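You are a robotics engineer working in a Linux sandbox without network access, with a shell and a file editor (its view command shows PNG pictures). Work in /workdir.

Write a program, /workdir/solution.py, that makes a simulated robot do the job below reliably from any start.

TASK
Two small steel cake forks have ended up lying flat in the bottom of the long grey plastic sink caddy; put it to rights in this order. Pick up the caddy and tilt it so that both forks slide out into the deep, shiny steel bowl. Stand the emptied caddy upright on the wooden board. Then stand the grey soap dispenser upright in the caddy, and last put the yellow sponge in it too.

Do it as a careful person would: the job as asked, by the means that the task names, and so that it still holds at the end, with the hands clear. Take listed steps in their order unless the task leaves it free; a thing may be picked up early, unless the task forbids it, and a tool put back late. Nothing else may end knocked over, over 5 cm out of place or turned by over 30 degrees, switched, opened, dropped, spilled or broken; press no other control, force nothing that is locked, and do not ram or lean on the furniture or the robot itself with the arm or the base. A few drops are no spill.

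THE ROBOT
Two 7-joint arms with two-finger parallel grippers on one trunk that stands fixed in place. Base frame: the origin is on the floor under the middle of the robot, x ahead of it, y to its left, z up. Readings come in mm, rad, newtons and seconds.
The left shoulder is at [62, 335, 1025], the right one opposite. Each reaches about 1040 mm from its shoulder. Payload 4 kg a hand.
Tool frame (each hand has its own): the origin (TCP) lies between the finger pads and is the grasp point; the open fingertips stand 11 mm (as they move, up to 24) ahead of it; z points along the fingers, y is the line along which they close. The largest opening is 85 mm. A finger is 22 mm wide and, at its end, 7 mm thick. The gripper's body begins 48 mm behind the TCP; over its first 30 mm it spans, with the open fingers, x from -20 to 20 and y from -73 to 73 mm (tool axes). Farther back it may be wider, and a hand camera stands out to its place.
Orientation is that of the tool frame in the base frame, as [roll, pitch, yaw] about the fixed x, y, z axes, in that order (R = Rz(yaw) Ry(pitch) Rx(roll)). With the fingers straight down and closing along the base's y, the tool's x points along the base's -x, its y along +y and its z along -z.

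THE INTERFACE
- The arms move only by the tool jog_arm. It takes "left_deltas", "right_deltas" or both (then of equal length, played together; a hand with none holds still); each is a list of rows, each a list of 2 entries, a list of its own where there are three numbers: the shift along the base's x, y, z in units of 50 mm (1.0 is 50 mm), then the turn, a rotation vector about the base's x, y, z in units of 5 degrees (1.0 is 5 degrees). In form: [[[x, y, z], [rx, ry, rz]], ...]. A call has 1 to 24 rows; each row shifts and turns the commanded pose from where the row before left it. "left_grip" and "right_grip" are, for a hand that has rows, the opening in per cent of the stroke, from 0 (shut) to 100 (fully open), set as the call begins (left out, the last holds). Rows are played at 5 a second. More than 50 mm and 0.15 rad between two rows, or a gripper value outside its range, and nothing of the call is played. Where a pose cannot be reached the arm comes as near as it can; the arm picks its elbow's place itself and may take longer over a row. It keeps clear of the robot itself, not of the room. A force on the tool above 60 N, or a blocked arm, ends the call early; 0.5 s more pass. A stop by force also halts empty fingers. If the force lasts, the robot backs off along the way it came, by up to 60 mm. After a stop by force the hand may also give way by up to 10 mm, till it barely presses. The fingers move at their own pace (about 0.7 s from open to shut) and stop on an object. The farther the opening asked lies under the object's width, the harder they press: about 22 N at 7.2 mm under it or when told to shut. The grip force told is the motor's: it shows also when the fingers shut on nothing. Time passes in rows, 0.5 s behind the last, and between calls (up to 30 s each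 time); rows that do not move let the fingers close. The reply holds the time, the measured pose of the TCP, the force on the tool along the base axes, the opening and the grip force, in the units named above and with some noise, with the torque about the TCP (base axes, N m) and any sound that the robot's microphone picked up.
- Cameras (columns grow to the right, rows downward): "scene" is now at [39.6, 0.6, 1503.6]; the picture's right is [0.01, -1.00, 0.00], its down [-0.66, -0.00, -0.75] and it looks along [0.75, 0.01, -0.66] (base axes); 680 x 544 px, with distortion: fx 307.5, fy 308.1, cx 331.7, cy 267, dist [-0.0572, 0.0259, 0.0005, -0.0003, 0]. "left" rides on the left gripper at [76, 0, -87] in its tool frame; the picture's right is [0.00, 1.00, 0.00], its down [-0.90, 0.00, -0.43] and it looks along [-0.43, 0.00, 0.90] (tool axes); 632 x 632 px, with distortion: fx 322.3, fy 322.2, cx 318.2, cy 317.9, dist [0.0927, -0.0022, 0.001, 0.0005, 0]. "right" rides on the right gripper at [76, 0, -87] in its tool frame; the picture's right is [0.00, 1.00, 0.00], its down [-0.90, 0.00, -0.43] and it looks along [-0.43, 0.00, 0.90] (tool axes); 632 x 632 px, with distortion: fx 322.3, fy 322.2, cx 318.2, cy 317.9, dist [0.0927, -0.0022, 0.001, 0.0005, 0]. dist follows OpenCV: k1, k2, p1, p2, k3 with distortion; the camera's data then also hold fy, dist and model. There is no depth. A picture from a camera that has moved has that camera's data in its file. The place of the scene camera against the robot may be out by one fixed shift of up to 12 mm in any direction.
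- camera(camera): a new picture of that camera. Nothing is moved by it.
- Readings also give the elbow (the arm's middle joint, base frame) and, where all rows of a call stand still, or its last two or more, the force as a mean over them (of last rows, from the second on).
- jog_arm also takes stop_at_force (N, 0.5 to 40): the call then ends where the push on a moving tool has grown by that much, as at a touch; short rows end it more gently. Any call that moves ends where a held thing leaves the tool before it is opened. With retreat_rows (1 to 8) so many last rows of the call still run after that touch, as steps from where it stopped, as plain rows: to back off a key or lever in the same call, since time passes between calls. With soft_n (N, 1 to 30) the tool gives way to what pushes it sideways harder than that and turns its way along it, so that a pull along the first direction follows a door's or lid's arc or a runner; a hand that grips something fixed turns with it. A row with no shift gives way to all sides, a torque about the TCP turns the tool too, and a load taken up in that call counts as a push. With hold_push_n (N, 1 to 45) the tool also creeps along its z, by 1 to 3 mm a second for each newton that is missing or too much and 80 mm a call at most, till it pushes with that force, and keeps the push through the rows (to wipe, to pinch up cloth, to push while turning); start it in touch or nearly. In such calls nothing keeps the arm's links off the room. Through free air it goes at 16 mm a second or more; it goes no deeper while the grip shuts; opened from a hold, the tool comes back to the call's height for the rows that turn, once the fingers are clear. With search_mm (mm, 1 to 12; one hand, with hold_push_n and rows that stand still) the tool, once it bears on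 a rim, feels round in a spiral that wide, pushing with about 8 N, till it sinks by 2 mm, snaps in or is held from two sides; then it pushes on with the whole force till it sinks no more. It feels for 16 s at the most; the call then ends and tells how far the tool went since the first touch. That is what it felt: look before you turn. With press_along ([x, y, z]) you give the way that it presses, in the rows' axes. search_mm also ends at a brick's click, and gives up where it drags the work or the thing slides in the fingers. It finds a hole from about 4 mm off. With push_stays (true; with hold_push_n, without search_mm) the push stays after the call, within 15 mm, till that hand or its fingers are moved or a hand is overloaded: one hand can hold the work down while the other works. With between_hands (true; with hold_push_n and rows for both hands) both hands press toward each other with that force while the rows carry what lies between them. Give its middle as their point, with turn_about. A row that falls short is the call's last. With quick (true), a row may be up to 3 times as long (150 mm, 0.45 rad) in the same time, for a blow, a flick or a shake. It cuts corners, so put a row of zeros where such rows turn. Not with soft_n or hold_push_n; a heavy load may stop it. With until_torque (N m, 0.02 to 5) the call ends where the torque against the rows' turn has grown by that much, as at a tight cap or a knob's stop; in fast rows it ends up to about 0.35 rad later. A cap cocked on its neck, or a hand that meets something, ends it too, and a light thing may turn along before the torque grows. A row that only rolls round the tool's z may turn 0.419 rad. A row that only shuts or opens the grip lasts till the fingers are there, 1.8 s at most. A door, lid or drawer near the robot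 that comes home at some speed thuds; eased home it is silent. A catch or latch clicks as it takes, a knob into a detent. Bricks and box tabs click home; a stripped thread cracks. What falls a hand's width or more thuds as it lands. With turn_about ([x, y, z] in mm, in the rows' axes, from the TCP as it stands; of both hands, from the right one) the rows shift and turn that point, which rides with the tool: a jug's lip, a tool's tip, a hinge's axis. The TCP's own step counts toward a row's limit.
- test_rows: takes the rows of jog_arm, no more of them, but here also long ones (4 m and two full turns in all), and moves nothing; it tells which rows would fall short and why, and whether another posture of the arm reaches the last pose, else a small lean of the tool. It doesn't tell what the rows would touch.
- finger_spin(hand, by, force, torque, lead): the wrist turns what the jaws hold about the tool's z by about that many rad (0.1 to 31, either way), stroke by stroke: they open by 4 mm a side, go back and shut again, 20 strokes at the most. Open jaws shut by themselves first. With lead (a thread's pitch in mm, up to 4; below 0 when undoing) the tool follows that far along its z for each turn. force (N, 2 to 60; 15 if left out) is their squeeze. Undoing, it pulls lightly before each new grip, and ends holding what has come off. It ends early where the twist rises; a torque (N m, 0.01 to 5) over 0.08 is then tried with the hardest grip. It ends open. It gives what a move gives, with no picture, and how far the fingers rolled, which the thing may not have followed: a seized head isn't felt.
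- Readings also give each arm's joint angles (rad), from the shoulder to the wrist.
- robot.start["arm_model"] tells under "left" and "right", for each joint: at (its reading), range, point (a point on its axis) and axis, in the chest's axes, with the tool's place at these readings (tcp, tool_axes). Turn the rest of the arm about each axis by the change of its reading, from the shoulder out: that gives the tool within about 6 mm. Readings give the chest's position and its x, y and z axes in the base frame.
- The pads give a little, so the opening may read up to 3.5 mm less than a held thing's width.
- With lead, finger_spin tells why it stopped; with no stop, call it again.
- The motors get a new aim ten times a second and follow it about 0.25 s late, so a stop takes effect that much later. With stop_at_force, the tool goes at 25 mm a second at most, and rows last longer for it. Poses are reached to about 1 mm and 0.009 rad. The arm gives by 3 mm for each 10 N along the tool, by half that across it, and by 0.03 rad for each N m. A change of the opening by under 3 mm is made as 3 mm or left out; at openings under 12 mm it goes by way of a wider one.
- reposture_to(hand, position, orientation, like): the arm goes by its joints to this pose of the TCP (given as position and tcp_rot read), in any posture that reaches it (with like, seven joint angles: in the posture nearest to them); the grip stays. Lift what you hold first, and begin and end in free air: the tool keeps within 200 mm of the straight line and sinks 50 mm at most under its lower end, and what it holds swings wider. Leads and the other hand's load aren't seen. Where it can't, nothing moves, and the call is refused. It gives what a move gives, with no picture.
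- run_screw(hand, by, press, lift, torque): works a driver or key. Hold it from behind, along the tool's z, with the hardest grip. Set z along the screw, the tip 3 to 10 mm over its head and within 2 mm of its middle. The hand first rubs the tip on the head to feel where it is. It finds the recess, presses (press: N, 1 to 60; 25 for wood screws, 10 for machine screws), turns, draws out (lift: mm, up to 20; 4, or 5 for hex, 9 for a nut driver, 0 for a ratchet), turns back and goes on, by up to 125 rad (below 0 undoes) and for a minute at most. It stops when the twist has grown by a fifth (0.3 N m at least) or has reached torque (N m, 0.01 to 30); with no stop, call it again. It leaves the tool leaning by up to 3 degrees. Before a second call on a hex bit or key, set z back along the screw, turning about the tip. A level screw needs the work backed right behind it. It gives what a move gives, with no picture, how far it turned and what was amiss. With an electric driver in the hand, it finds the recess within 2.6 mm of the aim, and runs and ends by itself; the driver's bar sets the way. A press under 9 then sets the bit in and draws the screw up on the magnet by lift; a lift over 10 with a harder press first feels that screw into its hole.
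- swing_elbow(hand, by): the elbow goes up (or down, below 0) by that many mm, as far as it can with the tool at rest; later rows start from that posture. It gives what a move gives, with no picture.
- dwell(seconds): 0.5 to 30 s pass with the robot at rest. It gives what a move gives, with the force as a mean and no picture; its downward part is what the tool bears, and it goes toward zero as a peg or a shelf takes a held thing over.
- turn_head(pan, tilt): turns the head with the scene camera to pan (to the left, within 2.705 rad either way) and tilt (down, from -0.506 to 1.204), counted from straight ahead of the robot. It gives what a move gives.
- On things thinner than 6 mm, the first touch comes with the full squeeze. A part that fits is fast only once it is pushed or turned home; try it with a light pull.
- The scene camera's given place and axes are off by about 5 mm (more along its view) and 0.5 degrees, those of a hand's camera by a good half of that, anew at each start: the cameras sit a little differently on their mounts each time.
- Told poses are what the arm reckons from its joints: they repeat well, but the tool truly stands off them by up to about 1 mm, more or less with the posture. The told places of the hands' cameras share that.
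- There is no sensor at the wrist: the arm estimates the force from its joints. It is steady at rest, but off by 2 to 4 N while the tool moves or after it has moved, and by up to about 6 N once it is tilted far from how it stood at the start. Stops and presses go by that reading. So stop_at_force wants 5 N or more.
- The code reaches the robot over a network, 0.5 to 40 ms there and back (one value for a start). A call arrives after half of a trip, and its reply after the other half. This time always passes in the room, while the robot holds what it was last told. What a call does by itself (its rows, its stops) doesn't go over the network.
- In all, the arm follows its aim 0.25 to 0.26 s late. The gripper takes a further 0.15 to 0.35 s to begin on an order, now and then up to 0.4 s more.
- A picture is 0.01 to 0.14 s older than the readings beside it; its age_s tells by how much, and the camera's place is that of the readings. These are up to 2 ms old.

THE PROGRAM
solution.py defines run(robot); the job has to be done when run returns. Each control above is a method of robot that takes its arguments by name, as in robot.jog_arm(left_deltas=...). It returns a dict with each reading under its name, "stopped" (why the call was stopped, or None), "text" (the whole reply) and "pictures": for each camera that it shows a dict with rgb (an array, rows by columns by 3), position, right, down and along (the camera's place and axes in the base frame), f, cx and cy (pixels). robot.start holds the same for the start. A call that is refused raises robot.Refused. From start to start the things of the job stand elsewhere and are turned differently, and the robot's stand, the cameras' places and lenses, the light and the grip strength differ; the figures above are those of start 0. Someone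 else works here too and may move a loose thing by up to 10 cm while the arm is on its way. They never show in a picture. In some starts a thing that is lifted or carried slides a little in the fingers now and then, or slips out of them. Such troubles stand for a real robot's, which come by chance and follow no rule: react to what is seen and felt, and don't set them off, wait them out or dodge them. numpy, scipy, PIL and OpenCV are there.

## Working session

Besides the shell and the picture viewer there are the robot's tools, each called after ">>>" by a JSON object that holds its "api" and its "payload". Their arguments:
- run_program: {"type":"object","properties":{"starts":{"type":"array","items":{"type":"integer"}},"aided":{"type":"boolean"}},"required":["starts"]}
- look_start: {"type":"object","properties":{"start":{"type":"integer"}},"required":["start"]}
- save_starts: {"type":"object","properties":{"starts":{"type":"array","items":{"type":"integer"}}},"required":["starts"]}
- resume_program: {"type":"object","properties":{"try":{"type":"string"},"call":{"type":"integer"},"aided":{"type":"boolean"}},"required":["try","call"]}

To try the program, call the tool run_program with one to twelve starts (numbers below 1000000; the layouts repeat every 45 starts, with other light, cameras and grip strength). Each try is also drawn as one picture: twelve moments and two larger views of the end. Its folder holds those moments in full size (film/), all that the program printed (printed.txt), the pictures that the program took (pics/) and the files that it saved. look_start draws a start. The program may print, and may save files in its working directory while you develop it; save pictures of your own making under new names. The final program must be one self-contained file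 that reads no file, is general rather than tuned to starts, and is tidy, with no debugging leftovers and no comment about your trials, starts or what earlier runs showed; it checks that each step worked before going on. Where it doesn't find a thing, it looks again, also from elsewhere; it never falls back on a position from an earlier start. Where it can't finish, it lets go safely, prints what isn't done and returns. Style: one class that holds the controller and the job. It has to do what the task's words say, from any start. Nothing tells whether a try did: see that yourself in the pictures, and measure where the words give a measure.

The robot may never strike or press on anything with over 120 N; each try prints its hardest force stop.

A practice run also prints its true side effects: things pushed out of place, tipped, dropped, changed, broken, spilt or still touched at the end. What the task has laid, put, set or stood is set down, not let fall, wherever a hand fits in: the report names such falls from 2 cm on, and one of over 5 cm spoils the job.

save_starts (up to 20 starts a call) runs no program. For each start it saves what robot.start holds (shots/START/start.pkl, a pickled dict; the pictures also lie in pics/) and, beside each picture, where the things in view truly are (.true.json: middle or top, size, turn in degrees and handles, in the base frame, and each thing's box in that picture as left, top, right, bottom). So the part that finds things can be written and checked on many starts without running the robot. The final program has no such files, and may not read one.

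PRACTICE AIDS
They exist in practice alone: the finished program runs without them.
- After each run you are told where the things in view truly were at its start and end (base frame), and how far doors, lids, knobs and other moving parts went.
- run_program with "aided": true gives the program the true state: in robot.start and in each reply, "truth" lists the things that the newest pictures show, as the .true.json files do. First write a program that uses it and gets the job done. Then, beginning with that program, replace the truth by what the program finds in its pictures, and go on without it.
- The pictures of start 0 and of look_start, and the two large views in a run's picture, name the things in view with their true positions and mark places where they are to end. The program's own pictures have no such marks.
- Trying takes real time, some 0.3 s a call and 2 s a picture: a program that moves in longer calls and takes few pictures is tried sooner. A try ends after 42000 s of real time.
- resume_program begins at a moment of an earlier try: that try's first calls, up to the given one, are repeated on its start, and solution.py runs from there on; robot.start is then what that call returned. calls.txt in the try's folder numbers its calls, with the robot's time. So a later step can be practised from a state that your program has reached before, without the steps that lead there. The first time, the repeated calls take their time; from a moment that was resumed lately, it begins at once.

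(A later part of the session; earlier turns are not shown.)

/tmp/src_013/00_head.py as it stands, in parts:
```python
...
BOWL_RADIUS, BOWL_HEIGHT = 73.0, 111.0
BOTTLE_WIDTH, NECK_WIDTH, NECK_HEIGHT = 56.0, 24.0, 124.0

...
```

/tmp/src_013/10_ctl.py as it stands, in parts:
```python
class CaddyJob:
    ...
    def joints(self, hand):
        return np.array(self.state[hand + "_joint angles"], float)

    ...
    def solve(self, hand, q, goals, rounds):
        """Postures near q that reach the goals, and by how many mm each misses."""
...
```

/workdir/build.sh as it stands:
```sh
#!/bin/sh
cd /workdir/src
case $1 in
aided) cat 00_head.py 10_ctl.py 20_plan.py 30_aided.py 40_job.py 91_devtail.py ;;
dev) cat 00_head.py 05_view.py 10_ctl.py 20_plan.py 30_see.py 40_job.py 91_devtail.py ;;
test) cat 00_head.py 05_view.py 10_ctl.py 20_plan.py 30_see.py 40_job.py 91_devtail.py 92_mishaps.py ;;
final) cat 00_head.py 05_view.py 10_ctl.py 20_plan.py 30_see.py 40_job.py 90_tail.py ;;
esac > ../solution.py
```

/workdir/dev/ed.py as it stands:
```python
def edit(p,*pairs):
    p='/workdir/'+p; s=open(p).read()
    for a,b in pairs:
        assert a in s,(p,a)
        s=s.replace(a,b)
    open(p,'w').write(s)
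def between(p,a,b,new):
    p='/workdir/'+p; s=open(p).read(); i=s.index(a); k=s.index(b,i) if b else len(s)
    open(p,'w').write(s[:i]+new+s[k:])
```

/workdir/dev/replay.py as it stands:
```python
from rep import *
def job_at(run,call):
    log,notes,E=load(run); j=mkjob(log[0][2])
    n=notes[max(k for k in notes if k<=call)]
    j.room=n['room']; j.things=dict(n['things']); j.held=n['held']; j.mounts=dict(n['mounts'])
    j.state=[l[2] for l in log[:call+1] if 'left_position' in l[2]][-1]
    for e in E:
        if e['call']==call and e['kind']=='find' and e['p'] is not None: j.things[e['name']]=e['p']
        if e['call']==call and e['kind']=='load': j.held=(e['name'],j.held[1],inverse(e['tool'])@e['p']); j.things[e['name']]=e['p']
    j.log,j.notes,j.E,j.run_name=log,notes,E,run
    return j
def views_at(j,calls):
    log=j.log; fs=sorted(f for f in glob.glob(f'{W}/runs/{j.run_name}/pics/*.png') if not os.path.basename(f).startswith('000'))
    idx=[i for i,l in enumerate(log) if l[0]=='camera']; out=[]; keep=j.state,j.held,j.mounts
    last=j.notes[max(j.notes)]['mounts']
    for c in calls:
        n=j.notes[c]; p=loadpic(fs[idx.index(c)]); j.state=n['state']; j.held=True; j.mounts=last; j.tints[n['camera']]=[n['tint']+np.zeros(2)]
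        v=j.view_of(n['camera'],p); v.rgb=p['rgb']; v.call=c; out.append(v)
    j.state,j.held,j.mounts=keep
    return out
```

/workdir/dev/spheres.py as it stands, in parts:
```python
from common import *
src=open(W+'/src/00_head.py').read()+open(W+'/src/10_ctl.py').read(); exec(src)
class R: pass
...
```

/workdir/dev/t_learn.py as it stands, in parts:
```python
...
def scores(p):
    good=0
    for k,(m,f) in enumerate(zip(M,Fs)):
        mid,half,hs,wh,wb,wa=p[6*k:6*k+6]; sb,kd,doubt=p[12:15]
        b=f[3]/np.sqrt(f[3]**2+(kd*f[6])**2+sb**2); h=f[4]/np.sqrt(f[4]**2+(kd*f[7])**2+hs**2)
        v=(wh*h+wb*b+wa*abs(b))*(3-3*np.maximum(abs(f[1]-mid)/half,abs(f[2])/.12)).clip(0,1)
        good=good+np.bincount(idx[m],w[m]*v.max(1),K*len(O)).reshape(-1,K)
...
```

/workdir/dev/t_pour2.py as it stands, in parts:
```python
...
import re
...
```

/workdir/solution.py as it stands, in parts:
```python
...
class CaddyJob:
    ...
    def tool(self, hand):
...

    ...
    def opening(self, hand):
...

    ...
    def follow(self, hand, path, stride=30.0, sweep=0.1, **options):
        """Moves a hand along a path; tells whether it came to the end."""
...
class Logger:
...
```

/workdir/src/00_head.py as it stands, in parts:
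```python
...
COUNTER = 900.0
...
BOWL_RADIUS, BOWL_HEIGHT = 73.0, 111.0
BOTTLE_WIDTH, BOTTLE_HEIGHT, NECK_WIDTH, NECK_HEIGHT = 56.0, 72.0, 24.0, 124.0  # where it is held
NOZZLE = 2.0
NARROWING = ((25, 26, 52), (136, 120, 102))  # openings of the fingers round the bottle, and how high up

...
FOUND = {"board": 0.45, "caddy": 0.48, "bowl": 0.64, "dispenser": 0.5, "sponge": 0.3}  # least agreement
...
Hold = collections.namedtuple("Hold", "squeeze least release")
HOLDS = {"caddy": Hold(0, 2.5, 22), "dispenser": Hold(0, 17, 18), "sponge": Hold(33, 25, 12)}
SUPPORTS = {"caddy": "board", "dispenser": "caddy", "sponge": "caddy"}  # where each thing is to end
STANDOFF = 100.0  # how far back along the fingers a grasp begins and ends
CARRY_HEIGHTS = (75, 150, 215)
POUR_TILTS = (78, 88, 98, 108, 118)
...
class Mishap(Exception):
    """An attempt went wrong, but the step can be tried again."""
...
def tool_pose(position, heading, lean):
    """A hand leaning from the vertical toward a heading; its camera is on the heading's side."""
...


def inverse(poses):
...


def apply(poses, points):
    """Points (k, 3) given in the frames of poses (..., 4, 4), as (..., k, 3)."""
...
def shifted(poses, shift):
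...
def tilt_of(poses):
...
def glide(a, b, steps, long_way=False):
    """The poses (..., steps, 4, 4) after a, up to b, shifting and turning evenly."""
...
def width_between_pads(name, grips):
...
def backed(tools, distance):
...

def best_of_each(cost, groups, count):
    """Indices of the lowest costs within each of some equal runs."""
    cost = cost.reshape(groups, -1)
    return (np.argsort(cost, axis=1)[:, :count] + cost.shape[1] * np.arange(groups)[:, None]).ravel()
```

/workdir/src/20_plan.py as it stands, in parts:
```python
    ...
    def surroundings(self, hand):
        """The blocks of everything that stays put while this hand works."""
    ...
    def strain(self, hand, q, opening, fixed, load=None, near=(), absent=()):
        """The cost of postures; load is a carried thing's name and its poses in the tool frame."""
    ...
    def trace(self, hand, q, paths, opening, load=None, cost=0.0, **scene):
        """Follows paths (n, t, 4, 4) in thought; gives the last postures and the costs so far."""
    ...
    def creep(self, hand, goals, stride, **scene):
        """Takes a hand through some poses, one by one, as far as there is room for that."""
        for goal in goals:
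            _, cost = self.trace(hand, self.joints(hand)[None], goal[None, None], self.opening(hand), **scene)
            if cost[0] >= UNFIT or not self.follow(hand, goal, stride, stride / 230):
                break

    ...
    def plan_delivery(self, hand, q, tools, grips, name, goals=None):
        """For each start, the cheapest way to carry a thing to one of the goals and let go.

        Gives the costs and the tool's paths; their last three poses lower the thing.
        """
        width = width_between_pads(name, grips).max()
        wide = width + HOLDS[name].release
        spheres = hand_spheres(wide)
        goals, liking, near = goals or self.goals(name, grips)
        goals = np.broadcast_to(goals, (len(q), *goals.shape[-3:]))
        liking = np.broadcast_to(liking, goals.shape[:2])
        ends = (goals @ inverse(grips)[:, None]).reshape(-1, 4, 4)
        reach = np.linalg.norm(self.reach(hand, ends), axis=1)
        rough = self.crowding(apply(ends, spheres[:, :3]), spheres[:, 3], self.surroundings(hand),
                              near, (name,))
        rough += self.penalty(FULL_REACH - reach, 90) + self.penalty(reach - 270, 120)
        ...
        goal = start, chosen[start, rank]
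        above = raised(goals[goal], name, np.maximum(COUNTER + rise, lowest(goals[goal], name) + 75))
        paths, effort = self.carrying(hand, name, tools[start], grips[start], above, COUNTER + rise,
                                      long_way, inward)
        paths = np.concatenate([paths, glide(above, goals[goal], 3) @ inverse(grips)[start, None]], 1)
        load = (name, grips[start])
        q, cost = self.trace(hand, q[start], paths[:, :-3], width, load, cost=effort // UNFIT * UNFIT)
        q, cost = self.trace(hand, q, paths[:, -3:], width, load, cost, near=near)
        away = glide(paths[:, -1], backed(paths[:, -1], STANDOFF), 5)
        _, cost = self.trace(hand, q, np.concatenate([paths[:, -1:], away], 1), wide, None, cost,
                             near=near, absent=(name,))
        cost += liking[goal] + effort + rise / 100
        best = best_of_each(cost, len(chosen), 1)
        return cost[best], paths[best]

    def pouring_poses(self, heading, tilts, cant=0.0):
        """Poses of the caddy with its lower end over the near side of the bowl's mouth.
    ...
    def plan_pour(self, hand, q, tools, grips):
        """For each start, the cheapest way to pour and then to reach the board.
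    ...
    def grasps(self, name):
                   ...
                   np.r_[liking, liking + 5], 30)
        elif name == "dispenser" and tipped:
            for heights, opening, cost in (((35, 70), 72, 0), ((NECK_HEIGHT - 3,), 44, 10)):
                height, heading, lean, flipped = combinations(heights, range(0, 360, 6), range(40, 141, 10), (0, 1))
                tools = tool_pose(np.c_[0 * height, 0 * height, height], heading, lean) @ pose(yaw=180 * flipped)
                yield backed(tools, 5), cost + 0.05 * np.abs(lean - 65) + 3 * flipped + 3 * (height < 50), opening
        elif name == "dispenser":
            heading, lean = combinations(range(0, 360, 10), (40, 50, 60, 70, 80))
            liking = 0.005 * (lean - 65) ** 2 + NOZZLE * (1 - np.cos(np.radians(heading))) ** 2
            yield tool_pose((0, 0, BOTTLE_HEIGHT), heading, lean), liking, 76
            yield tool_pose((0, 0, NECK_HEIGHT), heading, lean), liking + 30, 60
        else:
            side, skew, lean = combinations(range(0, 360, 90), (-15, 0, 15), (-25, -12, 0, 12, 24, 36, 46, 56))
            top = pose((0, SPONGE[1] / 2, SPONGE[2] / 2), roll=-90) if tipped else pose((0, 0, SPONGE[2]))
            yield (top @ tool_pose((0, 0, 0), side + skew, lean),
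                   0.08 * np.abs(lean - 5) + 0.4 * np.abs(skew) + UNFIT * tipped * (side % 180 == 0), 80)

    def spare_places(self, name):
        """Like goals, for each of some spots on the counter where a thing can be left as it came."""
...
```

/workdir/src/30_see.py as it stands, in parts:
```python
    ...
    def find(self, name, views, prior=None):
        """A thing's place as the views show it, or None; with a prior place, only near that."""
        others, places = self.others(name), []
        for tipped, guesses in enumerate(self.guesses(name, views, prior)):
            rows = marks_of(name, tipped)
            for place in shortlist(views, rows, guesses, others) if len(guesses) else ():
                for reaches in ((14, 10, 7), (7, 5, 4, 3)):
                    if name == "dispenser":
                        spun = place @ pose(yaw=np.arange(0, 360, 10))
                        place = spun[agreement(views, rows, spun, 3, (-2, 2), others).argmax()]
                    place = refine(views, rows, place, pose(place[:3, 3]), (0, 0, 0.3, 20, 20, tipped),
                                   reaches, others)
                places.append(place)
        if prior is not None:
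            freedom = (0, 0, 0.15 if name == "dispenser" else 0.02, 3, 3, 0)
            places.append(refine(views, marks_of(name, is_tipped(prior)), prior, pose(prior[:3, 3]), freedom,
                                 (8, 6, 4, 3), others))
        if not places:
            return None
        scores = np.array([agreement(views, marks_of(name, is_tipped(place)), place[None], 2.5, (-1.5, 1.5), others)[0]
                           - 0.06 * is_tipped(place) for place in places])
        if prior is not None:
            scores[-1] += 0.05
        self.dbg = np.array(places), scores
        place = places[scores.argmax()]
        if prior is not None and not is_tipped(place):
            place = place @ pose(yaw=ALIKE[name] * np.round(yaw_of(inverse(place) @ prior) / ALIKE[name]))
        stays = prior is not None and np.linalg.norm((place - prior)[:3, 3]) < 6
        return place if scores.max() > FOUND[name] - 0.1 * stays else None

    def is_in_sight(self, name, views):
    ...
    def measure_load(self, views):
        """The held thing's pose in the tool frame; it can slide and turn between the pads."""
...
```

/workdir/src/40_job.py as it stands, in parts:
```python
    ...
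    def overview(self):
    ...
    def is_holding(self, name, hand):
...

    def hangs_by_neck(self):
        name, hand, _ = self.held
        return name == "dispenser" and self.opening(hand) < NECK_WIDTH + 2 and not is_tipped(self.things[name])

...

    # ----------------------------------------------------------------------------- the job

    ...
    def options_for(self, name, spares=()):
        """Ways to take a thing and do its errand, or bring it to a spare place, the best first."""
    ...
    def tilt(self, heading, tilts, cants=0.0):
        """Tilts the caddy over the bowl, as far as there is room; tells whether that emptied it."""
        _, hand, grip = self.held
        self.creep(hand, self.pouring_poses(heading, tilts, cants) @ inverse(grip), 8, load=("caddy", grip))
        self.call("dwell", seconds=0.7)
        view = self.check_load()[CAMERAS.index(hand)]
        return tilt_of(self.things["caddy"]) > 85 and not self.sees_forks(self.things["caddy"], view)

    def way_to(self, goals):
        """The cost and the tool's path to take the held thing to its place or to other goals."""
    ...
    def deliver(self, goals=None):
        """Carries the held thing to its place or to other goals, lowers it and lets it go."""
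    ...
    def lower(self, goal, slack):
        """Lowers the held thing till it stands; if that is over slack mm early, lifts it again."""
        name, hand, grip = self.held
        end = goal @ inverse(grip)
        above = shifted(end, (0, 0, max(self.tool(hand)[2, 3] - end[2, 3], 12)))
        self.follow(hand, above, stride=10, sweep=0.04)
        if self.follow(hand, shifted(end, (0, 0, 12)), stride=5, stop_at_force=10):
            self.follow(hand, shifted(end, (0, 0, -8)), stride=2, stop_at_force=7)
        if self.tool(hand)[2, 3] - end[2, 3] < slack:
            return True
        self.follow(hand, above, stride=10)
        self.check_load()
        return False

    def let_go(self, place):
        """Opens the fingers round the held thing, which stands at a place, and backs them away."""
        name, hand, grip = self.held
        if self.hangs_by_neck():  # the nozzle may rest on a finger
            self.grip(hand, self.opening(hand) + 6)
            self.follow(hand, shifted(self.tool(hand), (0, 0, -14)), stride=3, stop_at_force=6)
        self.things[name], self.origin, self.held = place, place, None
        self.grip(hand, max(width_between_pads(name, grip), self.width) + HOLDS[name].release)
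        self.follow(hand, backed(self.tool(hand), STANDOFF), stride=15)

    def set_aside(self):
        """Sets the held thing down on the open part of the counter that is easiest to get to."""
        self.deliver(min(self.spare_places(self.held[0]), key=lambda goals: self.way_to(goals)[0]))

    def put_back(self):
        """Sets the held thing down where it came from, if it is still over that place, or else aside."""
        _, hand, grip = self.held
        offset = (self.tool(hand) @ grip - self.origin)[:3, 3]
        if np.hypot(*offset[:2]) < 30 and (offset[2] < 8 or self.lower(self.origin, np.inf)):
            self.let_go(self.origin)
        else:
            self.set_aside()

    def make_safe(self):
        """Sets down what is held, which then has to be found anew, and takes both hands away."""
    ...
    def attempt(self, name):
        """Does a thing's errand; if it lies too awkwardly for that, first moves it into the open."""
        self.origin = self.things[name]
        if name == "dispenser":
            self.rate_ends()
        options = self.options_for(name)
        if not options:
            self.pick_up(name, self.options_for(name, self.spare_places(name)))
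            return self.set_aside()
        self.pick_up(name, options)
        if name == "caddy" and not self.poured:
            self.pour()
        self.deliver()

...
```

```bash
cd /workdir/dev; cp -r ../src /tmp/src_014; python - <<'E'
from ed import *
edit('src/00_head.py',
("BOTTLE_WIDTH, BOTTLE_HEIGHT, NECK_WIDTH, NECK_HEIGHT = 56.0, 72.0, 24.0, 124.0  # where it is held\nNOZZLE = 2.0",
 "BOTTLE_WIDTH, NECK_WIDTH, NECK_HEIGHT = 56.0, 24.0, 124.0"),
("NARROWING = ((25, 26, 52), (136, 120, 102))","NARROWING = ((10, 25, 26, 52), (141, 136, 120, 102))"),
('"dispenser": Hold(0, 17, 18)','"dispenser": Hold(0, 6, 18)'),
("CARRY_HEIGHTS =","DIP = 16.0  # how far the fingers sink away from under the pump's nozzle\nCARRY_HEIGHTS ="),
('''def best_of_each(''','''def is_under_pump(name, tools, grips):
    """Whether the upright dispenser is held so high up that its nozzle may rest on the hand."""
    return (name == "dispenser") & (inverse(grips)[..., 2, 3] > 100) & (tilt_of(tools @ grips) < 20)


def leaving(name, tools, grips):
    """Where tools go after letting go: back along the fingers, but not up against a nozzle."""
    away = backed(tools, STANDOFF)
    rise = ((away - tools)[..., 2, 3] + DIP).clip(0) * is_under_pump(name, tools, grips)
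    return shifted(away, rise[..., None] * (0, 0, -1))


def best_of_each('''))
edit('src/20_plan.py',
("""            liking = 0.005 * (lean - 65) ** 2 + NOZZLE * (1 - np.cos(np.radians(heading))) ** 2
            yield tool_pose((0, 0, BOTTLE_HEIGHT), heading, lean), liking, 76
""","""            liking = 0.005 * (lean - 65) ** 2 + 1.5 * (1 - np.cos(np.radians(heading))) ** 2  # nozzle away
            yield tool_pose((0, 0, 72), heading, lean), liking, 76
"""),
("        wide = width + HOLDS[name].release\n","        wide = (BOTTLE_WIDTH if name == \"dispenser\" else width) + HOLDS[name].release\n"),
("away = glide(paths[:, -1], backed(paths[:, -1], STANDOFF), 5)","away = glide(paths[:, -1], leaving(name, paths[:, -1], grips[start]), 5)"))
edit('src/30_see.py',
("""        return place if scores.max() > FOUND[name] - 0.1 * stays else None
""","""        in_sink = place[2, 3] < COUNTER - 50  # where edges are faint and nothing else lies
        return place if scores.max() > FOUND[name] - 0.1 * stays - 0.08 * in_sink else None
"""))
between('src/40_job.py','    def hangs_by_neck','    # ----------------------------------------------------------------------------- the job','''    def hangs_straight(self):
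        """Whether the fingers hold the dispenser's neck, with its nozzle clear of the palm."""
        name, hand, grip = self.held
        return (is_under_pump(name, self.tool(hand), grip) and abs(self.opening(hand) - NECK_WIDTH) < 2
                and grip[2, 0] > -0.35)

    def check_load(self):
        """Makes sure that the thing is still well held and measures how; gives the views taken."""
        name, hand, grip = self.held
        views = self.overview()
        if not self.is_holding(name, hand):
            self.held = None
            self.grip(hand, width_between_pads(name, grip) + HOLDS[name].release)
            self.creep(hand, glide(self.tool(hand), backed(self.tool(hand), STANDOFF), 4), 15, absent=(name,))
            del self.things[name]
            raise Mishap(f"the {name} slipped out")
        self.held = name, hand, self.measure_load(views)
        self.things[name], self.width = self.tool(hand) @ self.held[2], self.opening(hand)
        if np.linalg.norm((inverse(self.held[2]) - inverse(grip))[:3, 3]) > 20 and not self.hangs_straight():
            raise Mishap(f"the {name} slid in the fingers")
        return views

''')
edit('src/40_job.py',
("""            self.follow(hand, shifted(end, (0, 0, -8)), stride=2, stop_at_force=7)
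""","""            depth = 30 if is_under_pump(name, end, grip) else 8  # it hangs less far down if it has swung
            self.follow(hand, shifted(end, (0, 0, -depth)), stride=2, stop_at_force=7)
"""),
("""        if self.hangs_by_neck():  # the nozzle may rest on a finger
            self.grip(hand, self.opening(hand) + 6)
            self.follow(hand, shifted(self.tool(hand), (0, 0, -14)), stride=3, stop_at_force=6)
        self.things[name], self.origin, self.held = place, place, None
        self.grip(hand, max(width_between_pads(name, grip), self.width) + HOLDS[name].release)
        self.follow(hand, backed(self.tool(hand), STANDOFF), stride=15)
""","""        away, width = leaving(name, self.tool(hand), grip), max(width_between_pads(name, grip), self.width)
        if is_under_pump(name, self.tool(hand), grip):
            self.grip(hand, max(self.opening(hand), NECK_WIDTH) + 6)
            self.follow(hand, shifted(self.tool(hand), (0, 0, -DIP)), stride=3, stop_at_force=6)
            width = BOTTLE_WIDTH
        self.things[name], self.origin, self.held = place, place, None
        self.grip(hand, width + HOLDS[name].release)
        self.follow(hand, away, stride=10)
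"""))
E
cat > ../src/92_mishaps.py <<'E'

class MishapJob(DevJob):
    """Stages mishaps by plain gripper orders, to exercise the recovery code."""
    done=False
    def pick_up(s,name,options):
        if name!='dispenser' or s.done: return super().pick_up(name,options)
        s.done=True; mode=MODES[int(abs(s.things['caddy'][0,3])*7+abs(s.things['bowl'][1,3])*3)//40%len(MODES)]; print('STAGED',mode)
        super().pick_up(name,options); _,hand,grip=s.held
        if mode=='neck':
            s.follow(hand,shifted(s.tool(hand),(0,0,-36)),stride=4,stop_at_force=7); s.grip(hand,62); s.follow(hand,shifted(s.tool(hand),(0,0,62)),stride=8); s.grip(hand,0)
            s.follow(hand,shifted(s.tool(hand),(0,0,20)),stride=8); s.check_load()
        else:
            goal=s.things[name].copy(); goal[:3,3]=apply(s.room,[(262+s.random.uniform(-30,30),270,940)])[0]
            s.follow(hand,goal@inverse(grip),stride=15); s.grip(hand,80); s.check_load()
MODES=('neck',)
def run(robot):
    import pickle
    L=Logger(robot); job=MishapJob(L)
    try: job.run()
    finally:
        pickle.dump((L.log,L.notes),open('log.pkl','wb')); pickle.dump(L.events,open('events.pkl','wb'))
E
cd ..; ./build.sh test; grep -n hangs_by solution.py; python -c "import ast;ast.parse(open('solution.py').read())"
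```

```text
(no output)
```

>>> {"api": "run_program", "payload": {"starts": [70,71,63,54], "aided": true}}

```text
start 70: the program ran to its end; ended at 302 s after 183 calls; force stops 0; side effects: none; picture: runs/015_start70/film.png
truly, at the start (base frame, mm): sink caddy middle [532.0, -506.0, 927.0], turned -12.0 degrees; small steel mixing bowl middle [477.0, -337.0, 956.0], turned 172.0 degrees; cake fork middle [535.0, -492.0, 907.0], turned -12.0 degrees; cake fork middle [529.0, -520.0, 907.0], turned -12.0 degrees; sandwich board middle [245.0, -626.0, 906.0], turned 165.0 degrees; washing-up liquid dispenser middle [663.0, -354.0, 962.0], turned -162.0 degrees; sink caddy top [532.0, -506.0, 906.0], turned -12.0 degrees; dish sponge middle [400.0, -720.0, 915.0]; hob spark button middle [505.0, 375.0, 964.0], slid to -0.0 (shut 0.0, open 3.0); front left hob knob middle [585.0, 375.0, 970.0], turned to 0.0 degrees (shut 0.0, open 160.0); blue dish cloth middle [524.0, 217.0, 916.0], its own corners [[437.0, 247.0, 901.0], [485.0, 147.0, 902.0], [604.0, 129.0, 901.0], [564.0, 329.0, 924.0]], 51% lying open; steel soup pot lid middle [605.0, 555.0, 1089.0], turned -90.0 degrees; back left hob knob middle [670.0, 375.0, 970.0], turned to 0.0 degrees (shut 0.0, open 160.0); steel soup pot middle [605.0, 555.0, 1027.0], turned -90.0 degrees; hob drawer middle [626.0, 379.0, 764.0], slid to 0.0 (shut 0.0, open 379.0)
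truly, at the end (base frame, mm): sink caddy middle [245.0, -628.0, 939.0], turned -15.0 degrees; small steel mixing bowl middle [477.0, -337.0, 956.0], turned 172.0 degrees; cake fork middle [465.0, -299.0, 965.0], turned 91.0 degrees; cake fork middle [468.0, -295.0, 965.0], turned 73.0 degrees; sandwich board middle [245.0, -626.0, 906.0], turned 165.0 degrees; washing-up liquid dispenser middle [192.0, -615.0, 980.0], turned 136.0 degrees; sink caddy top [245.0, -628.0, 918.0], turned -15.0 degrees; dish sponge middle [272.0, -635.0, 933.0]; soap pump middle [202.0, -604.0, 1072.0], slid to -0.0 (shut 0.0, open 14.0); hob spark button middle [505.0, 375.0, 964.0], slid to -0.0 (shut 0.0, open 3.0); steel soup pot lid middle [605.0, 555.0, 1089.0], turned -90.0 degrees; steel soup pot middle [605.0, 555.0, 1027.0], turned -90.0 degrees; blue dish cloth middle [524.0, 217.0, 916.0], its own corners [[437.0, 247.0, 901.0], [485.0, 147.0, 902.0], [604.0, 129.0, 901.0], [564.0, 329.0, 924.0]], 51% lying open; back left hob knob middle [670.0, 375.0, 970.0], turned to 0.0 degrees (shut 0.0, open 160.0)
truly, parts that move: hob spark button slides from 0 (shut) to 3 (open) mm: -0 at the start, -0 to -0 on the way, -0 at the end; front left hob knob turns from 0 (shut) to 160 (open) degrees: 0 at the start, 0 to 0 on the way, 0 at the end; back left hob knob turns from 0 (shut) to 160 (open) degrees: 0 at the start, 0 to 0 on the way, 0 at the end; hob drawer slides from 0 (shut) to 379 (open) mm: 0 at the start, 0 to 0 on the way, 0 at the end; soap pump slides from 0 (shut) to 14 (open) mm: -0 at the start, -0 to -0 on the way, -0 at the end; tap spout turns from -35 (shut) to 50 (open) degrees: 0 at the start, 0 to 0 on the way, 0 at the end; corner drawer slides from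 0 (shut) to 379 (open) mm: 0 at the start, 0 to 0 on the way, 0 at the end; kitchen tap lever turns from 0 (shut) to 48 (open) degrees: -0 at the start, -0 to -0 on the way, -0 at the end
STAGED neck
Trying again: the dispenser slid in the fingers.

start 71: the program ran to its end; ended at 505 s after 277 calls; force stops 0; side effects: none; picture: runs/015_start71/film.png
truly, at the start (base frame, mm): sink caddy middle [785.0, -58.0, 927.0], turned -129.0 degrees; small steel mixing bowl middle [682.0, 73.0, 956.0], turned 155.0 degrees; cake fork middle [796.0, -67.0, 907.0], turned -129.0 degrees; sandwich board middle [563.0, -287.0, 906.0], turned -135.0 degrees; washing-up liquid dispenser middle [936.0, 413.0, 962.0], turned -48.0 degrees; dish sponge middle [827.0, -191.0, 915.0]
truly, at the end (base frame, mm): sink caddy middle [580.0, -301.0, 939.0], turned -136.0 degrees; small steel mixing bowl middle [682.0, 73.0, 956.0], turned 155.0 degrees; cake fork middle [650.0, 102.0, 966.0], turned -47.0 degrees; cake fork middle [643.0, 66.0, 965.0], turned -19.0 degrees; sandwich board middle [563.0, -287.0, 906.0], turned -135.0 degrees; washing-up liquid dispenser middle [541.0, -348.0, 980.0], turned -91.0 degrees; sink caddy top [580.0, -301.0, 918.0], turned -136.0 degrees; dish sponge middle [602.0, -281.0, 933.0]; soap pump middle [526.0, -347.0, 1072.0], slid to -0.0 (shut 0.0, open 14.0); blue dish cloth middle [252.0, 559.0, 916.0], its own corners [[170.0, 519.0, 901.0], [274.0, 482.0, 902.0], [372.0, 554.0, 901.0], [201.0, 667.0, 924.0]], 51% lying open; water glass middle [580.0, -453.0, 963.0], turned -20.0 degrees; black patterned coffee cup middle [377.0, -641.0, 931.0], turned -26.0 degrees; tap spout middle [675.0, 533.0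, 1117.0], turned to 0.0 degrees (shut -35.0, open 50.0); glass water jug middle [572.0, -580.0, 1008.0], turned -155.0 degrees; black patterned coffee saucer middle [370.0, -638.0, 908.0], turned -45.0 degrees
truly, parts that move: tap spout turns from -35 (shut) to 50 (open) degrees: 0 at the start, 0 to 0 on the way, 0 at the end; corner drawer slides from 0 (shut) to 379 (open) mm: 0 at the start, 0 to 0 on the way, 0 at the end; kitchen tap lever turns from 0 (shut) to 48 (open) degrees: -0 at the start, -0 to -0 on the way, -0 at the end; soap pump slides from 0 (shut) to 14 (open) mm: -0 at the start, -0 to -0 on the way, -0 at the end
STAGED neck
Trying again: the dispenser slid in the fingers.
Trying again: cannot set the dispenser down.

start 63: the program ran to its end; ended at 654 s after 372 calls; force stops 0; side effects: none; picture: runs/015_start63/film.png
truly, at the start (base frame, mm): sink caddy middle [859.0, -35.0, 927.0], turned -41.0 degrees; small steel mixing bowl middle [679.0, 126.0, 956.0], turned -136.0 degrees; cake fork middle [869.0, -24.0, 907.0], turned -41.0 degrees; cake fork middle [850.0, -45.0, 907.0], turned -41.0 degrees; sandwich board middle [617.0, -218.0, 906.0], turned -4.0 degrees; washing-up liquid dispenser middle [904.0, 399.0, 962.0], turned -55.0 degrees; sink caddy top [859.0, -35.0, 906.0], turned -41.0 degrees; dish sponge middle [827.0, -191.0, 915.0]
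truly, at the end (base frame, mm): sink caddy middle [618.0, -218.0, 939.0], turned -4.0 degrees; small steel mixing bowl middle [679.0, 126.0, 956.0], turned -136.0 degrees; cake fork middle [670.0, 118.0, 954.0], turned -154.0 degrees; cake fork middle [665.0, 122.0, 952.0], turned -136.0 degrees; sandwich board middle [617.0, -218.0, 906.0], turned -4.0 degrees; washing-up liquid dispenser middle [566.0, -216.0, 980.0], turned -137.0 degrees; sink caddy top [618.0, -218.0, 918.0], turned -4.0 degrees; dish sponge middle [668.0, -221.0, 933.0]; soap pump middle [556.0, -205.0, 1072.0], slid to -0.0 (shut 0.0, open 14.0); blue dish cloth middle [252.0, 559.0, 916.0], its own corners [[170.0, 519.0, 901.0], [274.0, 482.0, 902.0], [372.0, 554.0, 901.0], [201.0, 667.0, 924.0]], 51% lying open; water glass middle [580.0, -453.0, 963.0], turned -20.0 degrees; black patterned coffee cup middle [377.0, -641.0, 931.0], turned -26.0 degrees; tap spout middle [675.0, 533.0, 1117.0], turned to 0.0 degrees (shut -35.0, open 50.0); glass water jug middle [572.0, -580.0, 1008.0], turned -155.0 degrees; black patterned coffee saucer middle [370.0, -638.0, 908.0], turned -45.0 degrees
truly, parts that move: tap spout turns from -35 (shut) to 50 (open) degrees: 0 at the start, 0 to 0 on the way, 0 at the end; kitchen tap lever turns from 0 (shut) to 48 (open) degrees: -0 at the start, -0 to -0 on the way, -0 at the end; soap pump slides from 0 (shut) to 14 (open) mm: -0 at the start, -0 to -0 on the way, -0 at the end; corner drawer slides from 0 (shut) to 379 (open) mm: 0 at the start, 0 to 0 on the way, 0 at the end
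Trying again: the forks stay in the caddy.
Trying again: the caddy slid in the fingers.
STAGED neck
Trying again: the dispenser slid in the fingers.
Trying again: cannot set the dispenser down.

start 54: the program ran to its end; ended at 338 s after 192 calls; force stops 0; side effects: none; picture: runs/015_start54/film.png
truly, at the start (base frame, mm): sink caddy middle [874.0, 3.0, 927.0], turned 146.0 degrees; small steel mixing bowl middle [635.0, 126.0, 956.0], turned 132.0 degrees; cake fork middle [866.0, -9.0, 907.0], turned 146.0 degrees; cake fork middle [882.0, 15.0, 907.0], turned 146.0 degrees; sandwich board middle [622.0, -198.0, 906.0], turned 67.0 degrees; washing-up liquid dispenser middle [875.0, 434.0, 963.0], turned 23.0 degrees; sink caddy top [874.0, 3.0, 906.0], turned 146.0 degrees; dish sponge middle [827.0, -191.0, 915.0]
truly, at the end (base frame, mm): sink caddy middle [619.0, -191.0, 939.0], turned 97.0 degrees; small steel mixing bowl middle [635.0, 126.0, 956.0], turned 132.0 degrees; cake fork middle [611.0, 88.0, 966.0], turned 78.0 degrees; cake fork middle [639.0, 110.0, 952.0], turned 101.0 degrees; sandwich board middle [622.0, -198.0, 906.0], turned 67.0 degrees; washing-up liquid dispenser middle [624.0, -248.0, 980.0], turned -1.0 degrees; sink caddy top [619.0, -191.0, 918.0], turned 97.0 degrees; dish sponge middle [617.0, -160.0, 933.0]; soap pump middle [623.0, -263.0, 1072.0], slid to -0.0 (shut 0.0, open 14.0); blue dish cloth middle [252.0, 559.0, 916.0], its own corners [[170.0, 519.0, 901.0], [274.0, 482.0, 902.0], [372.0, 554.0, 901.0], [201.0, 667.0, 924.0]], 51% lying open; water glass middle [580.0, -453.0, 963.0], turned -20.0 degrees; black patterned coffee cup middle [377.0, -641.0, 931.0], turned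 -26.0 degrees; tap spout middle [675.0, 533.0, 1117.0], turned to 0.0 degrees (shut -35.0, open 50.0); glass water jug middle [572.0, -580.0, 1008.0], turned -155.0 degrees; black patterned coffee saucer middle [370.0, -638.0, 908.0], turned -45.0 degrees
truly, parts that move: tap spout turns from -35 (shut) to 50 (open) degrees: 0 at the start, 0 to 0 on the way, 0 at the end; kitchen tap lever turns from 0 (shut) to 48 (open) degrees: -0 at the start, -0 to -0 on the way, -0 at the end; soap pump slides from 0 (shut) to 14 (open) mm: -0 at the start, -0 to -0 on the way, -0 at the end; corner drawer slides from 0 (shut) to 379 (open) mm: 0 at the start, 0 to 0 on the way, 0 at the end
Trying again: the caddy slid in the fingers.
STAGED neck
```

```bash
cd /workdir/dev; export OMP_NUM_THREADS=1; python rep.py 015_start63 options,lower,load,forks | cut -c1-150; python t_pour2.py 015
```

```text
== 015_start63 cpu 131
  22 options caddy n=21 20 right [98. -0. 47.] 45
  35 load    caddy     v3 w=6 good=[214 220] seen=302 tilt=2/5 err=[ 0  3 -1] before=[ 0  3 -1] chg=0
  41 load    caddy     v3 w=6 good=[242 406 434] seen=593 tilt=75/76 err=[-1 -1  2] before=[ 3  3 -4] chg=9
  46 load    caddy     v3 w=6 good=[442 430 447] seen=623 tilt=78/79 err=[-1 -1  2] before=[-1 -1  2] chg=0
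  50 load    caddy     v3 w=6 good=[441 431 447] seen=623 tilt=78/79 err=[-1 -1  2] before=[-1 -1  2] chg=0
  54 load    caddy     v3 w=6 good=[446 437 451] seen=636 tilt=78/79 err=[-1 -1  2] before=[-1 -1  2] chg=0
  58 load    caddy     v3 w=6 good=[446 416 441] seen=623 tilt=78/79 err=[-1 -1  2] before=[-1 -1  2] chg=0
  62 load    caddy     v3 w=6 good=[446 420 452] seen=636 tilt=78/79 err=[-1 -1  2] before=[-1 -1  2] chg=0
  66 load    caddy     v3 w=6 good=[443 419 441] seen=623 tilt=78/79 err=[-1 -1  2] before=[-1 -1  2] chg=0
  72 load    caddy     v3 w=6 good=[276 257] seen=400 tilt=0/3 err=[-2 -2  2] before=[-2 -2  2] chg=0
  75 lower   gap=-1.6 True
  91 forks   n=2925
  91 options caddy n=27 15 right [62. 41. 43.] 25
 104 load    caddy     v3 w=6 good=[182 576 576] seen=593 tilt=1/0 err=[0 1 0] before=[ 16  -2 -27] chg=31
 117 forks   n=2941
 117 options caddy n=32 19 right [62. 41. 43.] 25
 130 load    caddy     v3 w=6 good=[273 272] seen=429 tilt=1/4 err=[0 1 1] before=[0 1 1] chg=0
 137 load    caddy     v3 w=6 good=[293 463 456] seen=738 tilt=79/78 err=[-1  0  2] before=[ 1  1 -6] chg=6
 141 load    caddy     v3 w=6 good=[461 467 462] seen=712 tilt=79/78 err=[-1  1  0] before=[-1  1  0] chg=0
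 148 load    caddy     v3 w=6 good=[366 351] seen=556 tilt=118/118 err=[-1  1  1] before=[-1  1  1] chg=0
 148 forks   n=0
 156 load    caddy     v3 w=6 good=[344 348] seen=569 tilt=0/4 err=[-2  0 -3] before=[-2  0 -3] chg=0
 160 lower   gap=2.4 True
 173 forks   n=0
 173 options sponge n=35 12 right [ 0.  0. 30.] 36
 173 options sponge n=38 12 right [ 0.  0. 30.] 36
 173 options dispenser n=46 8 left [ 0.  0. 72.] 60
 188 load    dispenser v3 w=55 good=[0] seen=0 tilt=0/0 err=[0 0 0] before=[0 0 0] chg=0
 196 load    dispenser v3 w=22 good=[0] seen=0 tilt=0/57 err=[24  3 33] before=[80  3  0] chg=65
 199 lower   gap=-5.7 True
 218 find    dispenser v4 s=0.53 err=[2 1 0]
 218 options sponge n=35 12 right [ 0.  0. 30.] 36
 218 options sponge n=39 12 right [ 0.  0. 30.] 36
 218 options dispenser n=0 
 218 options dispenser* n=20 17 left [ 4. -2. 68.] 120
 233 load    dispenser v3 w=55 good=[0] seen=0 tilt=90/89 err=[0 0 2] before=[0 0 2] chg=0
 236 lower   gap=-0.2 True
 253 options sponge n=35 12 right [ 0.  0. 30.] 36
 253 options sponge n=39 12 right [ 0.  0. 30.] 36
 253 options dispenser n=0 
 253 options dispenser* n=19 22 left [ 4. -0. 68.] 120
 270 load    dispenser v3 w=55 good=[0] seen=0 tilt=90/89 err=[-1  1  0] before=[-1  1  0] chg=0
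 276 load    dispenser v3 w=55 good=[0] seen=0 tilt=90/89 err=[0 1 0] before=[0 1 0] chg=0
 279 lower   gap=-0.8 True
 292 options sponge n=35 12 right [ 0.  0. 30.] 36
 292 options sponge n=39 12 right [ 0.  0. 30.] 36
 292 options dispenser n=85 4 left [ 5.  1. 71.] 80
 309 load    dispenser v3 w=55 good=[0] seen=0 tilt=90/89 err=[ 2 -1 -1] before=[ 2 -1 -1] chg=0
 315 load    dispenser v3 w=55 good=[0] seen=0 tilt=0/1 err=[ 3 -1 -1] before=[ 3 -1 -1] chg=0
 319 lower   gap=6.2 True
 335 options sponge n=39 12 right [ 0.  0. 30.] 46
 349 load    sponge    v3 w=33 good=[27 27 27] seen=29 tilt=0/None err=[ 0  0 -3] before=[ 0  0 -3] chg=0
 355 load    sponge    v3 w=33 good=[44 33] seen=50 tilt=13/None err=[ 1  0 -3] before=[ 1  0 -3] chg=0
 358 lower   gap=-6.8 True
 372 find    sponge    v4 s=0.73 err=[-3  0  8] before=[-1 -1  8] chg=2
{'name': 'cake fork', 'centre': [866.0, -9.0, 907.0], 'size': [130.0, 22.0, 3.0], 'yaw': 146.0, 'tilt': 0, 'foot_top_z': [906.0, 909.0]}
015_start54 89:(-98,-23,210)(-101,4,209) 89:(32,38,69)(-102,3,208) 99:(32,31,66)(0,16,52)
015_start63 98:(12,0,54) 118:(12,0,54)(12,-7,52)
015_start70 88:(-108,19,198)(-106,-5,198) 98:(35,-18,65)(36,-23,65)
015_start71 88:(-106,-23,199)(-106,5,198) 98:(4,-42,66)(33,-20,65)
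```

```bash
cd /workdir/dev; export OMP_NUM_THREADS=1; python rep.py 015_start54 options,lower,load,forks | cut -c1-150;  python rep.py 015_start71 options,lower,load | cut -c1-150 | tail -28
```

```text
== 015_start54 cpu 60
  23 options caddy n=15 18 right [98. -0. 43.] 35
  36 load    caddy     v3 w=6 good=[109 286 287] seen=275 tilt=4/0 err=[ 1 -1  1] before=[ 16  -1 -24] chg=30
  50 forks   n=3242
  50 options caddy n=22 19 left [62. 41. 43.] 25
  63 load    caddy     v3 w=6 good=[311 316 309] seen=536 tilt=1/4 err=[-2 -3  0] before=[-2 -3  0] chg=0
  70 load    caddy     v3 w=6 good=[295 369 364] seen=519 tilt=74/74 err=[ 8 -2  6] before=[-1 -2  0] chg=11
  76 load    caddy     v3 w=6 good=[314 318] seen=535 tilt=88/89 err=[ 7 -2  6] before=[ 7 -2  6] chg=0
  76 forks   n=1088
  83 load    caddy     v3 w=6 good=[324 340] seen=565 tilt=118/119 err=[ 8 -1  6] before=[ 8 -1  6] chg=0
  83 forks   n=0
  91 load    caddy     v3 w=6 good=[567 581] seen=1010 tilt=0/3 err=[ 5 -2  7] before=[ 5 -2  7] chg=0
  95 lower   gap=-2.5 True
 106 forks   n=0
 106 options sponge n=38 9 right [ 0.  0. 30.] 46
 106 options sponge n=24 8 right [ 0.  0. 30.] 36
 106 options dispenser n=48 4 left [ 0.  0. 72.] 60
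 121 load    dispenser v3 w=55 good=[0] seen=0 tilt=0/0 err=[ 0  0 -1] before=[ 0  0 -1] chg=0
 129 load    dispenser v3 w=24 good=[0] seen=0 tilt=0/1 err=[-5 -1  0] before=[ 51  -1 -32] chg=64
 136 load    dispenser v3 w=24 good=[0] seen=0 tilt=0/1 err=[-5 -1  0] before=[-5 -1  0] chg=0
 139 lower   gap=-3.7 True
 156 options sponge n=38 8 right [ 0.  0. 30.] 36
 170 load    sponge    v3 w=34 good=[34 34] seen=36 tilt=0/None err=[ 0  0 -2] before=[ 0  0 -2] chg=0
 176 load    sponge    v3 w=34 good=[28 34] seen=32 tilt=1/None err=[ 0  1 -3] before=[ 0  1 -3] chg=0
 179 lower   gap=-4.8 True
  95 load    dispenser v3 w=55 good=[0] seen=0 tilt=0/0 err=[0 0 0] before=[0 0 0] chg=0
 103 load    dispenser v3 w=7 good=[0] seen=0 tilt=0/33 err=[ 8 -1 38] before=[68  0  3] chg=70
 106 lower   gap=-8.1 True
 126 find    dispenser v4 s=0.53 err=[1 0 1]
 126 options sponge n=32 8 right [ 0.  0. 30.] 36
 126 options sponge n=39 7 right [ 0.  0. 30.] 36
 126 options dispenser n=0 
 126 options dispenser* n=8 27 left [ 4. -0. 32.] 120
 141 load    dispenser v3 w=54 good=[0] seen=0 tilt=90/89 err=[0 0 1] before=[0 0 1] chg=0
 144 lower   gap=0.1 True
 159 options sponge n=32 8 right [ 0.  0. 30.] 36
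 159 options sponge n=39 7 right [ 0.  0. 30.] 36
 159 options dispenser n=0 
 159 options dispenser* n=9 24 left [ 4. -0. 32.] 120
 175 load    dispenser v3 w=53 good=[0] seen=0 tilt=90/89 err=[-1  1 -2] before=[-1  1 -2] chg=0
 181 load    dispenser v3 w=53 good=[0] seen=0 tilt=90/89 err=[-2  1  0] before=[-2  1  0] chg=0
 184 lower   gap=-0.1 True
 200 options sponge n=32 8 right [ 0.  0. 30.] 36
 200 options sponge n=39 7 right [ 0.  0. 30.] 36
 200 options dispenser n=6 26 left [  4.  -3. 121.] 90
 208 find    dispenser v1 s=0.47 err=[1 1 1] before=[1 0 1] chg=0
 214 load    dispenser v3 w=28 good=[0] seen=0 tilt=90/74 err=[  0   2 -15] before=[  0   2 -15] chg=0
 221 load    dispenser v3 w=27 good=[0] seen=0 tilt=0/13 err=[ 4 -1 -9] before=[ 4 -1 -9] chg=0
 224 lower   gap=9.8 True
 240 options sponge n=39 7 right [ 0.  0. 30.] 36
 254 load    sponge    v3 w=34 good=[31 27 27] seen=34 tilt=0/None err=[ 0 -1 -4] before=[ 0 -1 -4] chg=0
 260 load    sponge    v3 w=34 good=[39 26 26] seen=47 tilt=0/None err=[ 0 -2 -3] before=[ 0 -2 -3] chg=0
 263 lower   gap=-2.8 True
```

```bash
cd /workdir/dev; export OMP_NUM_THREADS=1; cat why.py; cat > t_w63.py <<'E'
from replay import *
for call in (35,41):
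    j=job_at('015_start63',call); j.poured=False
    _,hand,grip=j.held
    cost,paths,h=j.plan_pour(hand,j.joints(hand)[None],j.tool(hand)[None],grip[None]); print(call,cost,h,j.joints(hand).round(2))
    if call==35: H=h[0]
for H in (H,):
    q=j.joints(hand)[None]
    for P in j.pouring_poses(H,POUR_TILTS)@inverse(grip):
        q,miss=j.solve(hand,q,P[None],3); print(q.round(2),miss.round(1),j.strain(hand,q,6,j.surroundings(hand),('caddy',grip[None])).round())
print(j.arms[hand]['range'].T)
for i in range(35,50):
    n,k,r=j.log[i]; print(i,n,r.get('right_joint angles'),r.get('stopped'),r['text'][:80] if n=='jog_arm' else '')
E
python t_w63.py
```

```text
from replay import *
import collections
NF=['wall','wall2','window','unit','unit2','handle','handle2','shelf','rack','spoons','bowls','glasses','glass','jug','cup','tap','tap2','spout','lever','lever2','plant','cloth','hob','pot']
def why(j,hand,q,opening,load,miss):
    fixed=j.surroundings(hand); C,R=j.body(hand,q,opening); lo,hi=j.arms[hand]['range'].T; out={}
    out['miss']=miss>3
    for k in range(7): out[f'lim{k}']=np.minimum(q-lo,hi-q)[:,k]<0.04
    out['straight']=q[:,3]<.3; out['elbow']=C[:,4,2]<1120
    out['top']=(over_worktop(apply(inverse(j.room),C))-R-np.where(R>10,6,1)).min(1)<0
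    nf=len(FITTINGS)
    if load: sp=load_spheres(load[0]); c=apply(j.forward(hand,q)[0]@load[1],sp[:,:3])
    for i in range(len(fixed)):
        nm=NF[i] if i<nf else 'trunk' if i<nf+2 else 'other'
        out[nm]=out.get(nm,False)|(clearance(C,R,fixed[i:i+1])<0)
        if load: out['L'+nm]=out.get('L'+nm,False)|(clearance(c,sp[:,3],fixed[i:i+1])<0)
    for n,p in j.others(load[0] if load else ''):
        out[n]=clearance(C,R,solid(n,p))<0
        if load: out['L'+n]=clearance(c,sp[:,3],solid(n,p))<-3
    return {k:int(v.sum()) for k,v in out.items() if v.sum()}
def spy(j):
    tr=j.trace; cnt=collections.Counter()
    def trace(hand,q,paths,opening,load=None,cost=0.0,**scene):
        tot=np.zeros(len(q))+cost
        for k in range(paths.shape[1]):
            was=tot<UNFIT
            q2,tot=tr(hand,q,paths[:,k:k+1],opening,load,tot,**scene); died=was&(tot>=UNFIT)
            if died.any() and load:
                _,miss=j.solve(hand,q[died],paths[died,k],3)
                cnt.update({(f'lift{k} ' if k<3 and paths.shape[1]>3 else '')+a:b for a,b in why(j,hand,q2[died],opening,(load[0],load[1][died]),miss).items()})
            q=q2
        return q,tot
    j.trace=trace; return cnt
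35 [13.70161048] [255] [ 0.3   0.84 -0.05  1.07 -0.6   0.61  0.91]
41 [22.05607435] [270] [ 0.96  0.64  0.36  1.21 -1.13 -0.08 -0.41]
[[ 1.15  0.69  0.68  1.21 -1.39  0.   -0.41]] [1.] [5.]
[[ 0.73  0.59 -0.08  1.41 -0.61 -0.45 -0.91]] [10.6] [3.]
[[ 0.58  0.6  -0.25  1.58 -0.38 -0.72 -1.18]] [0.] [5.]
[[ 0.5   0.64 -0.32  1.71 -0.24 -0.99 -1.38]] [0.] [5.]
[[ 0.45  0.71 -0.35  1.8  -0.16 -1.26 -1.54]] [0.] [5.]
[[-3.05433 -2.19911 -3.05433  0.03491 -3.05433 -2.04204 -3.05433]
 [ 3.05433  2.19911  3.05433  2.53073  3.05433  2.04204  3.05433]]
35 camera None None 
36 jog_arm [0.298, 0.845, -0.056, 1.068, -0.602, 0.606, 0.913] None time_s: 73.8
left_position: [300.3, 359.9, 1239.9]
left_tcp_rot: [3.138, -0.871,
37 jog_arm [0.332, 0.782, 0.024, 0.848, -0.52, 0.864, 0.738] None time_s: 75.5
left_position: [300.3, 359.9, 1239.9]
left_tcp_rot: [3.138, -0.871,
38 jog_arm [0.955, 0.637, 0.358, 1.206, -1.127, -0.077, -0.408] None time_s: 80.7
left_position: [300.3, 359.9, 1239.9]
left_tcp_rot: [3.138, -0.871,
39 camera None None 
40 camera None None 
41 camera None None 
42 jog_arm [1.183, 0.71, 0.752, 1.204, -1.393, 0.035, -0.456] None time_s: 83.9
left_position: [300.3, 360.0, 1239.9]
left_tcp_rot: [3.138, -0.871,
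43 dwell [1.182, 0.709, 0.749, 1.204, -1.391, 0.035, -0.454] None 
44 camera None None 
45 camera None None 
46 camera None None 
47 dwell [1.182, 0.709, 0.749, 1.204, -1.391, 0.035, -0.454] None 
48 camera None None 
49 camera None None 
```

```bash
cd /workdir/dev; python - <<'E'
from ed import *
edit('src/20_plan.py',
("""            _, cost = self.trace(hand, self.joints(hand)[None], goal[None, None], self.opening(hand), **scene)
""","""            path = glide(self.tool(hand), goal, 4)
            _, cost = self.trace(hand, self.joints(hand)[None], path[None], self.opening(hand), **scene)
"""))
edit('src/40_job.py',
("""    def set_aside(self):
        \"\"\"Sets the held thing down on the open part of the counter that is easiest to get to.\"\"\"
        self.deliver(min(self.spare_places(self.held[0]), key=lambda goals: self.way_to(goals)[0]))
""","""    def set_aside(self, spares):
        \"\"\"Sets the held thing down at whichever of some spare places is easiest to get to.\"\"\"
        self.deliver(min(spares, key=lambda goals: self.way_to(goals)[0]))
"""),
("""        _, hand, grip = self.held
        offset = (self.tool""","""        name, hand, grip = self.held
        offset = (self.tool"""),
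("            self.set_aside()\n\n    def make_safe","            self.set_aside(self.spare_places(name))\n\n    def make_safe"),
("""            self.pick_up(name, self.options_for(name, self.spare_places(name)))
            return self.set_aside()
""","""            spares = self.spare_places(name)
            self.pick_up(name, self.options_for(name, spares))
            return self.set_aside(spares)
"""))
E
export OMP_NUM_THREADS=1; cat > t_w63.py <<'E'
from replay import *
j=job_at('015_start63',46); _,hand,grip=j.held
q=j.joints(hand)[None]; T=j.tool(hand)
for P in j.pouring_poses(255,POUR_TILTS)@inverse(grip):
    q,c=j.trace(hand,q,glide(T,P,4)[None],6,load=('caddy',grip)); T=P; print(q.round(2),c)
E
python t_w63.py; cd ..; ./build.sh dev
```

```text
[[ 1.18  0.7   0.74  1.2  -1.39  0.03 -0.44]] [5.46700078]
[[ 0.73  0.59 -0.07  1.41 -0.64 -0.45 -0.89]] [3.03073324]
[[ 0.59  0.6  -0.24  1.58 -0.38 -0.72 -1.19]] [3.92604033]
[[ 0.51  0.64 -0.3   1.71 -0.24 -0.99 -1.4 ]] [4.07865934]
[[ 0.47  0.71 -0.33  1.8  -0.17 -1.26 -1.56]] [4.06884598]
```

```bash
cd /workdir/dev; python - <<'E'
from ed import *
edit('src/20_plan.py',
("""            path = glide(self.tool(hand), goal, 4)
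            _, cost = self.trace(hand, self.joints(hand)[None], path[None], self.opening(hand), **scene)
""","""            q, _ = self.solve(hand, self.joints(hand)[None], goal[None], 6)
            _, cost = self.trace(hand, q, goal[None, None], self.opening(hand), **scene)
"""))
E
cd ..; ./build.sh dev; python -c "import ast;ast.parse(open('solution.py').read())"
```

```text
(no output)
```

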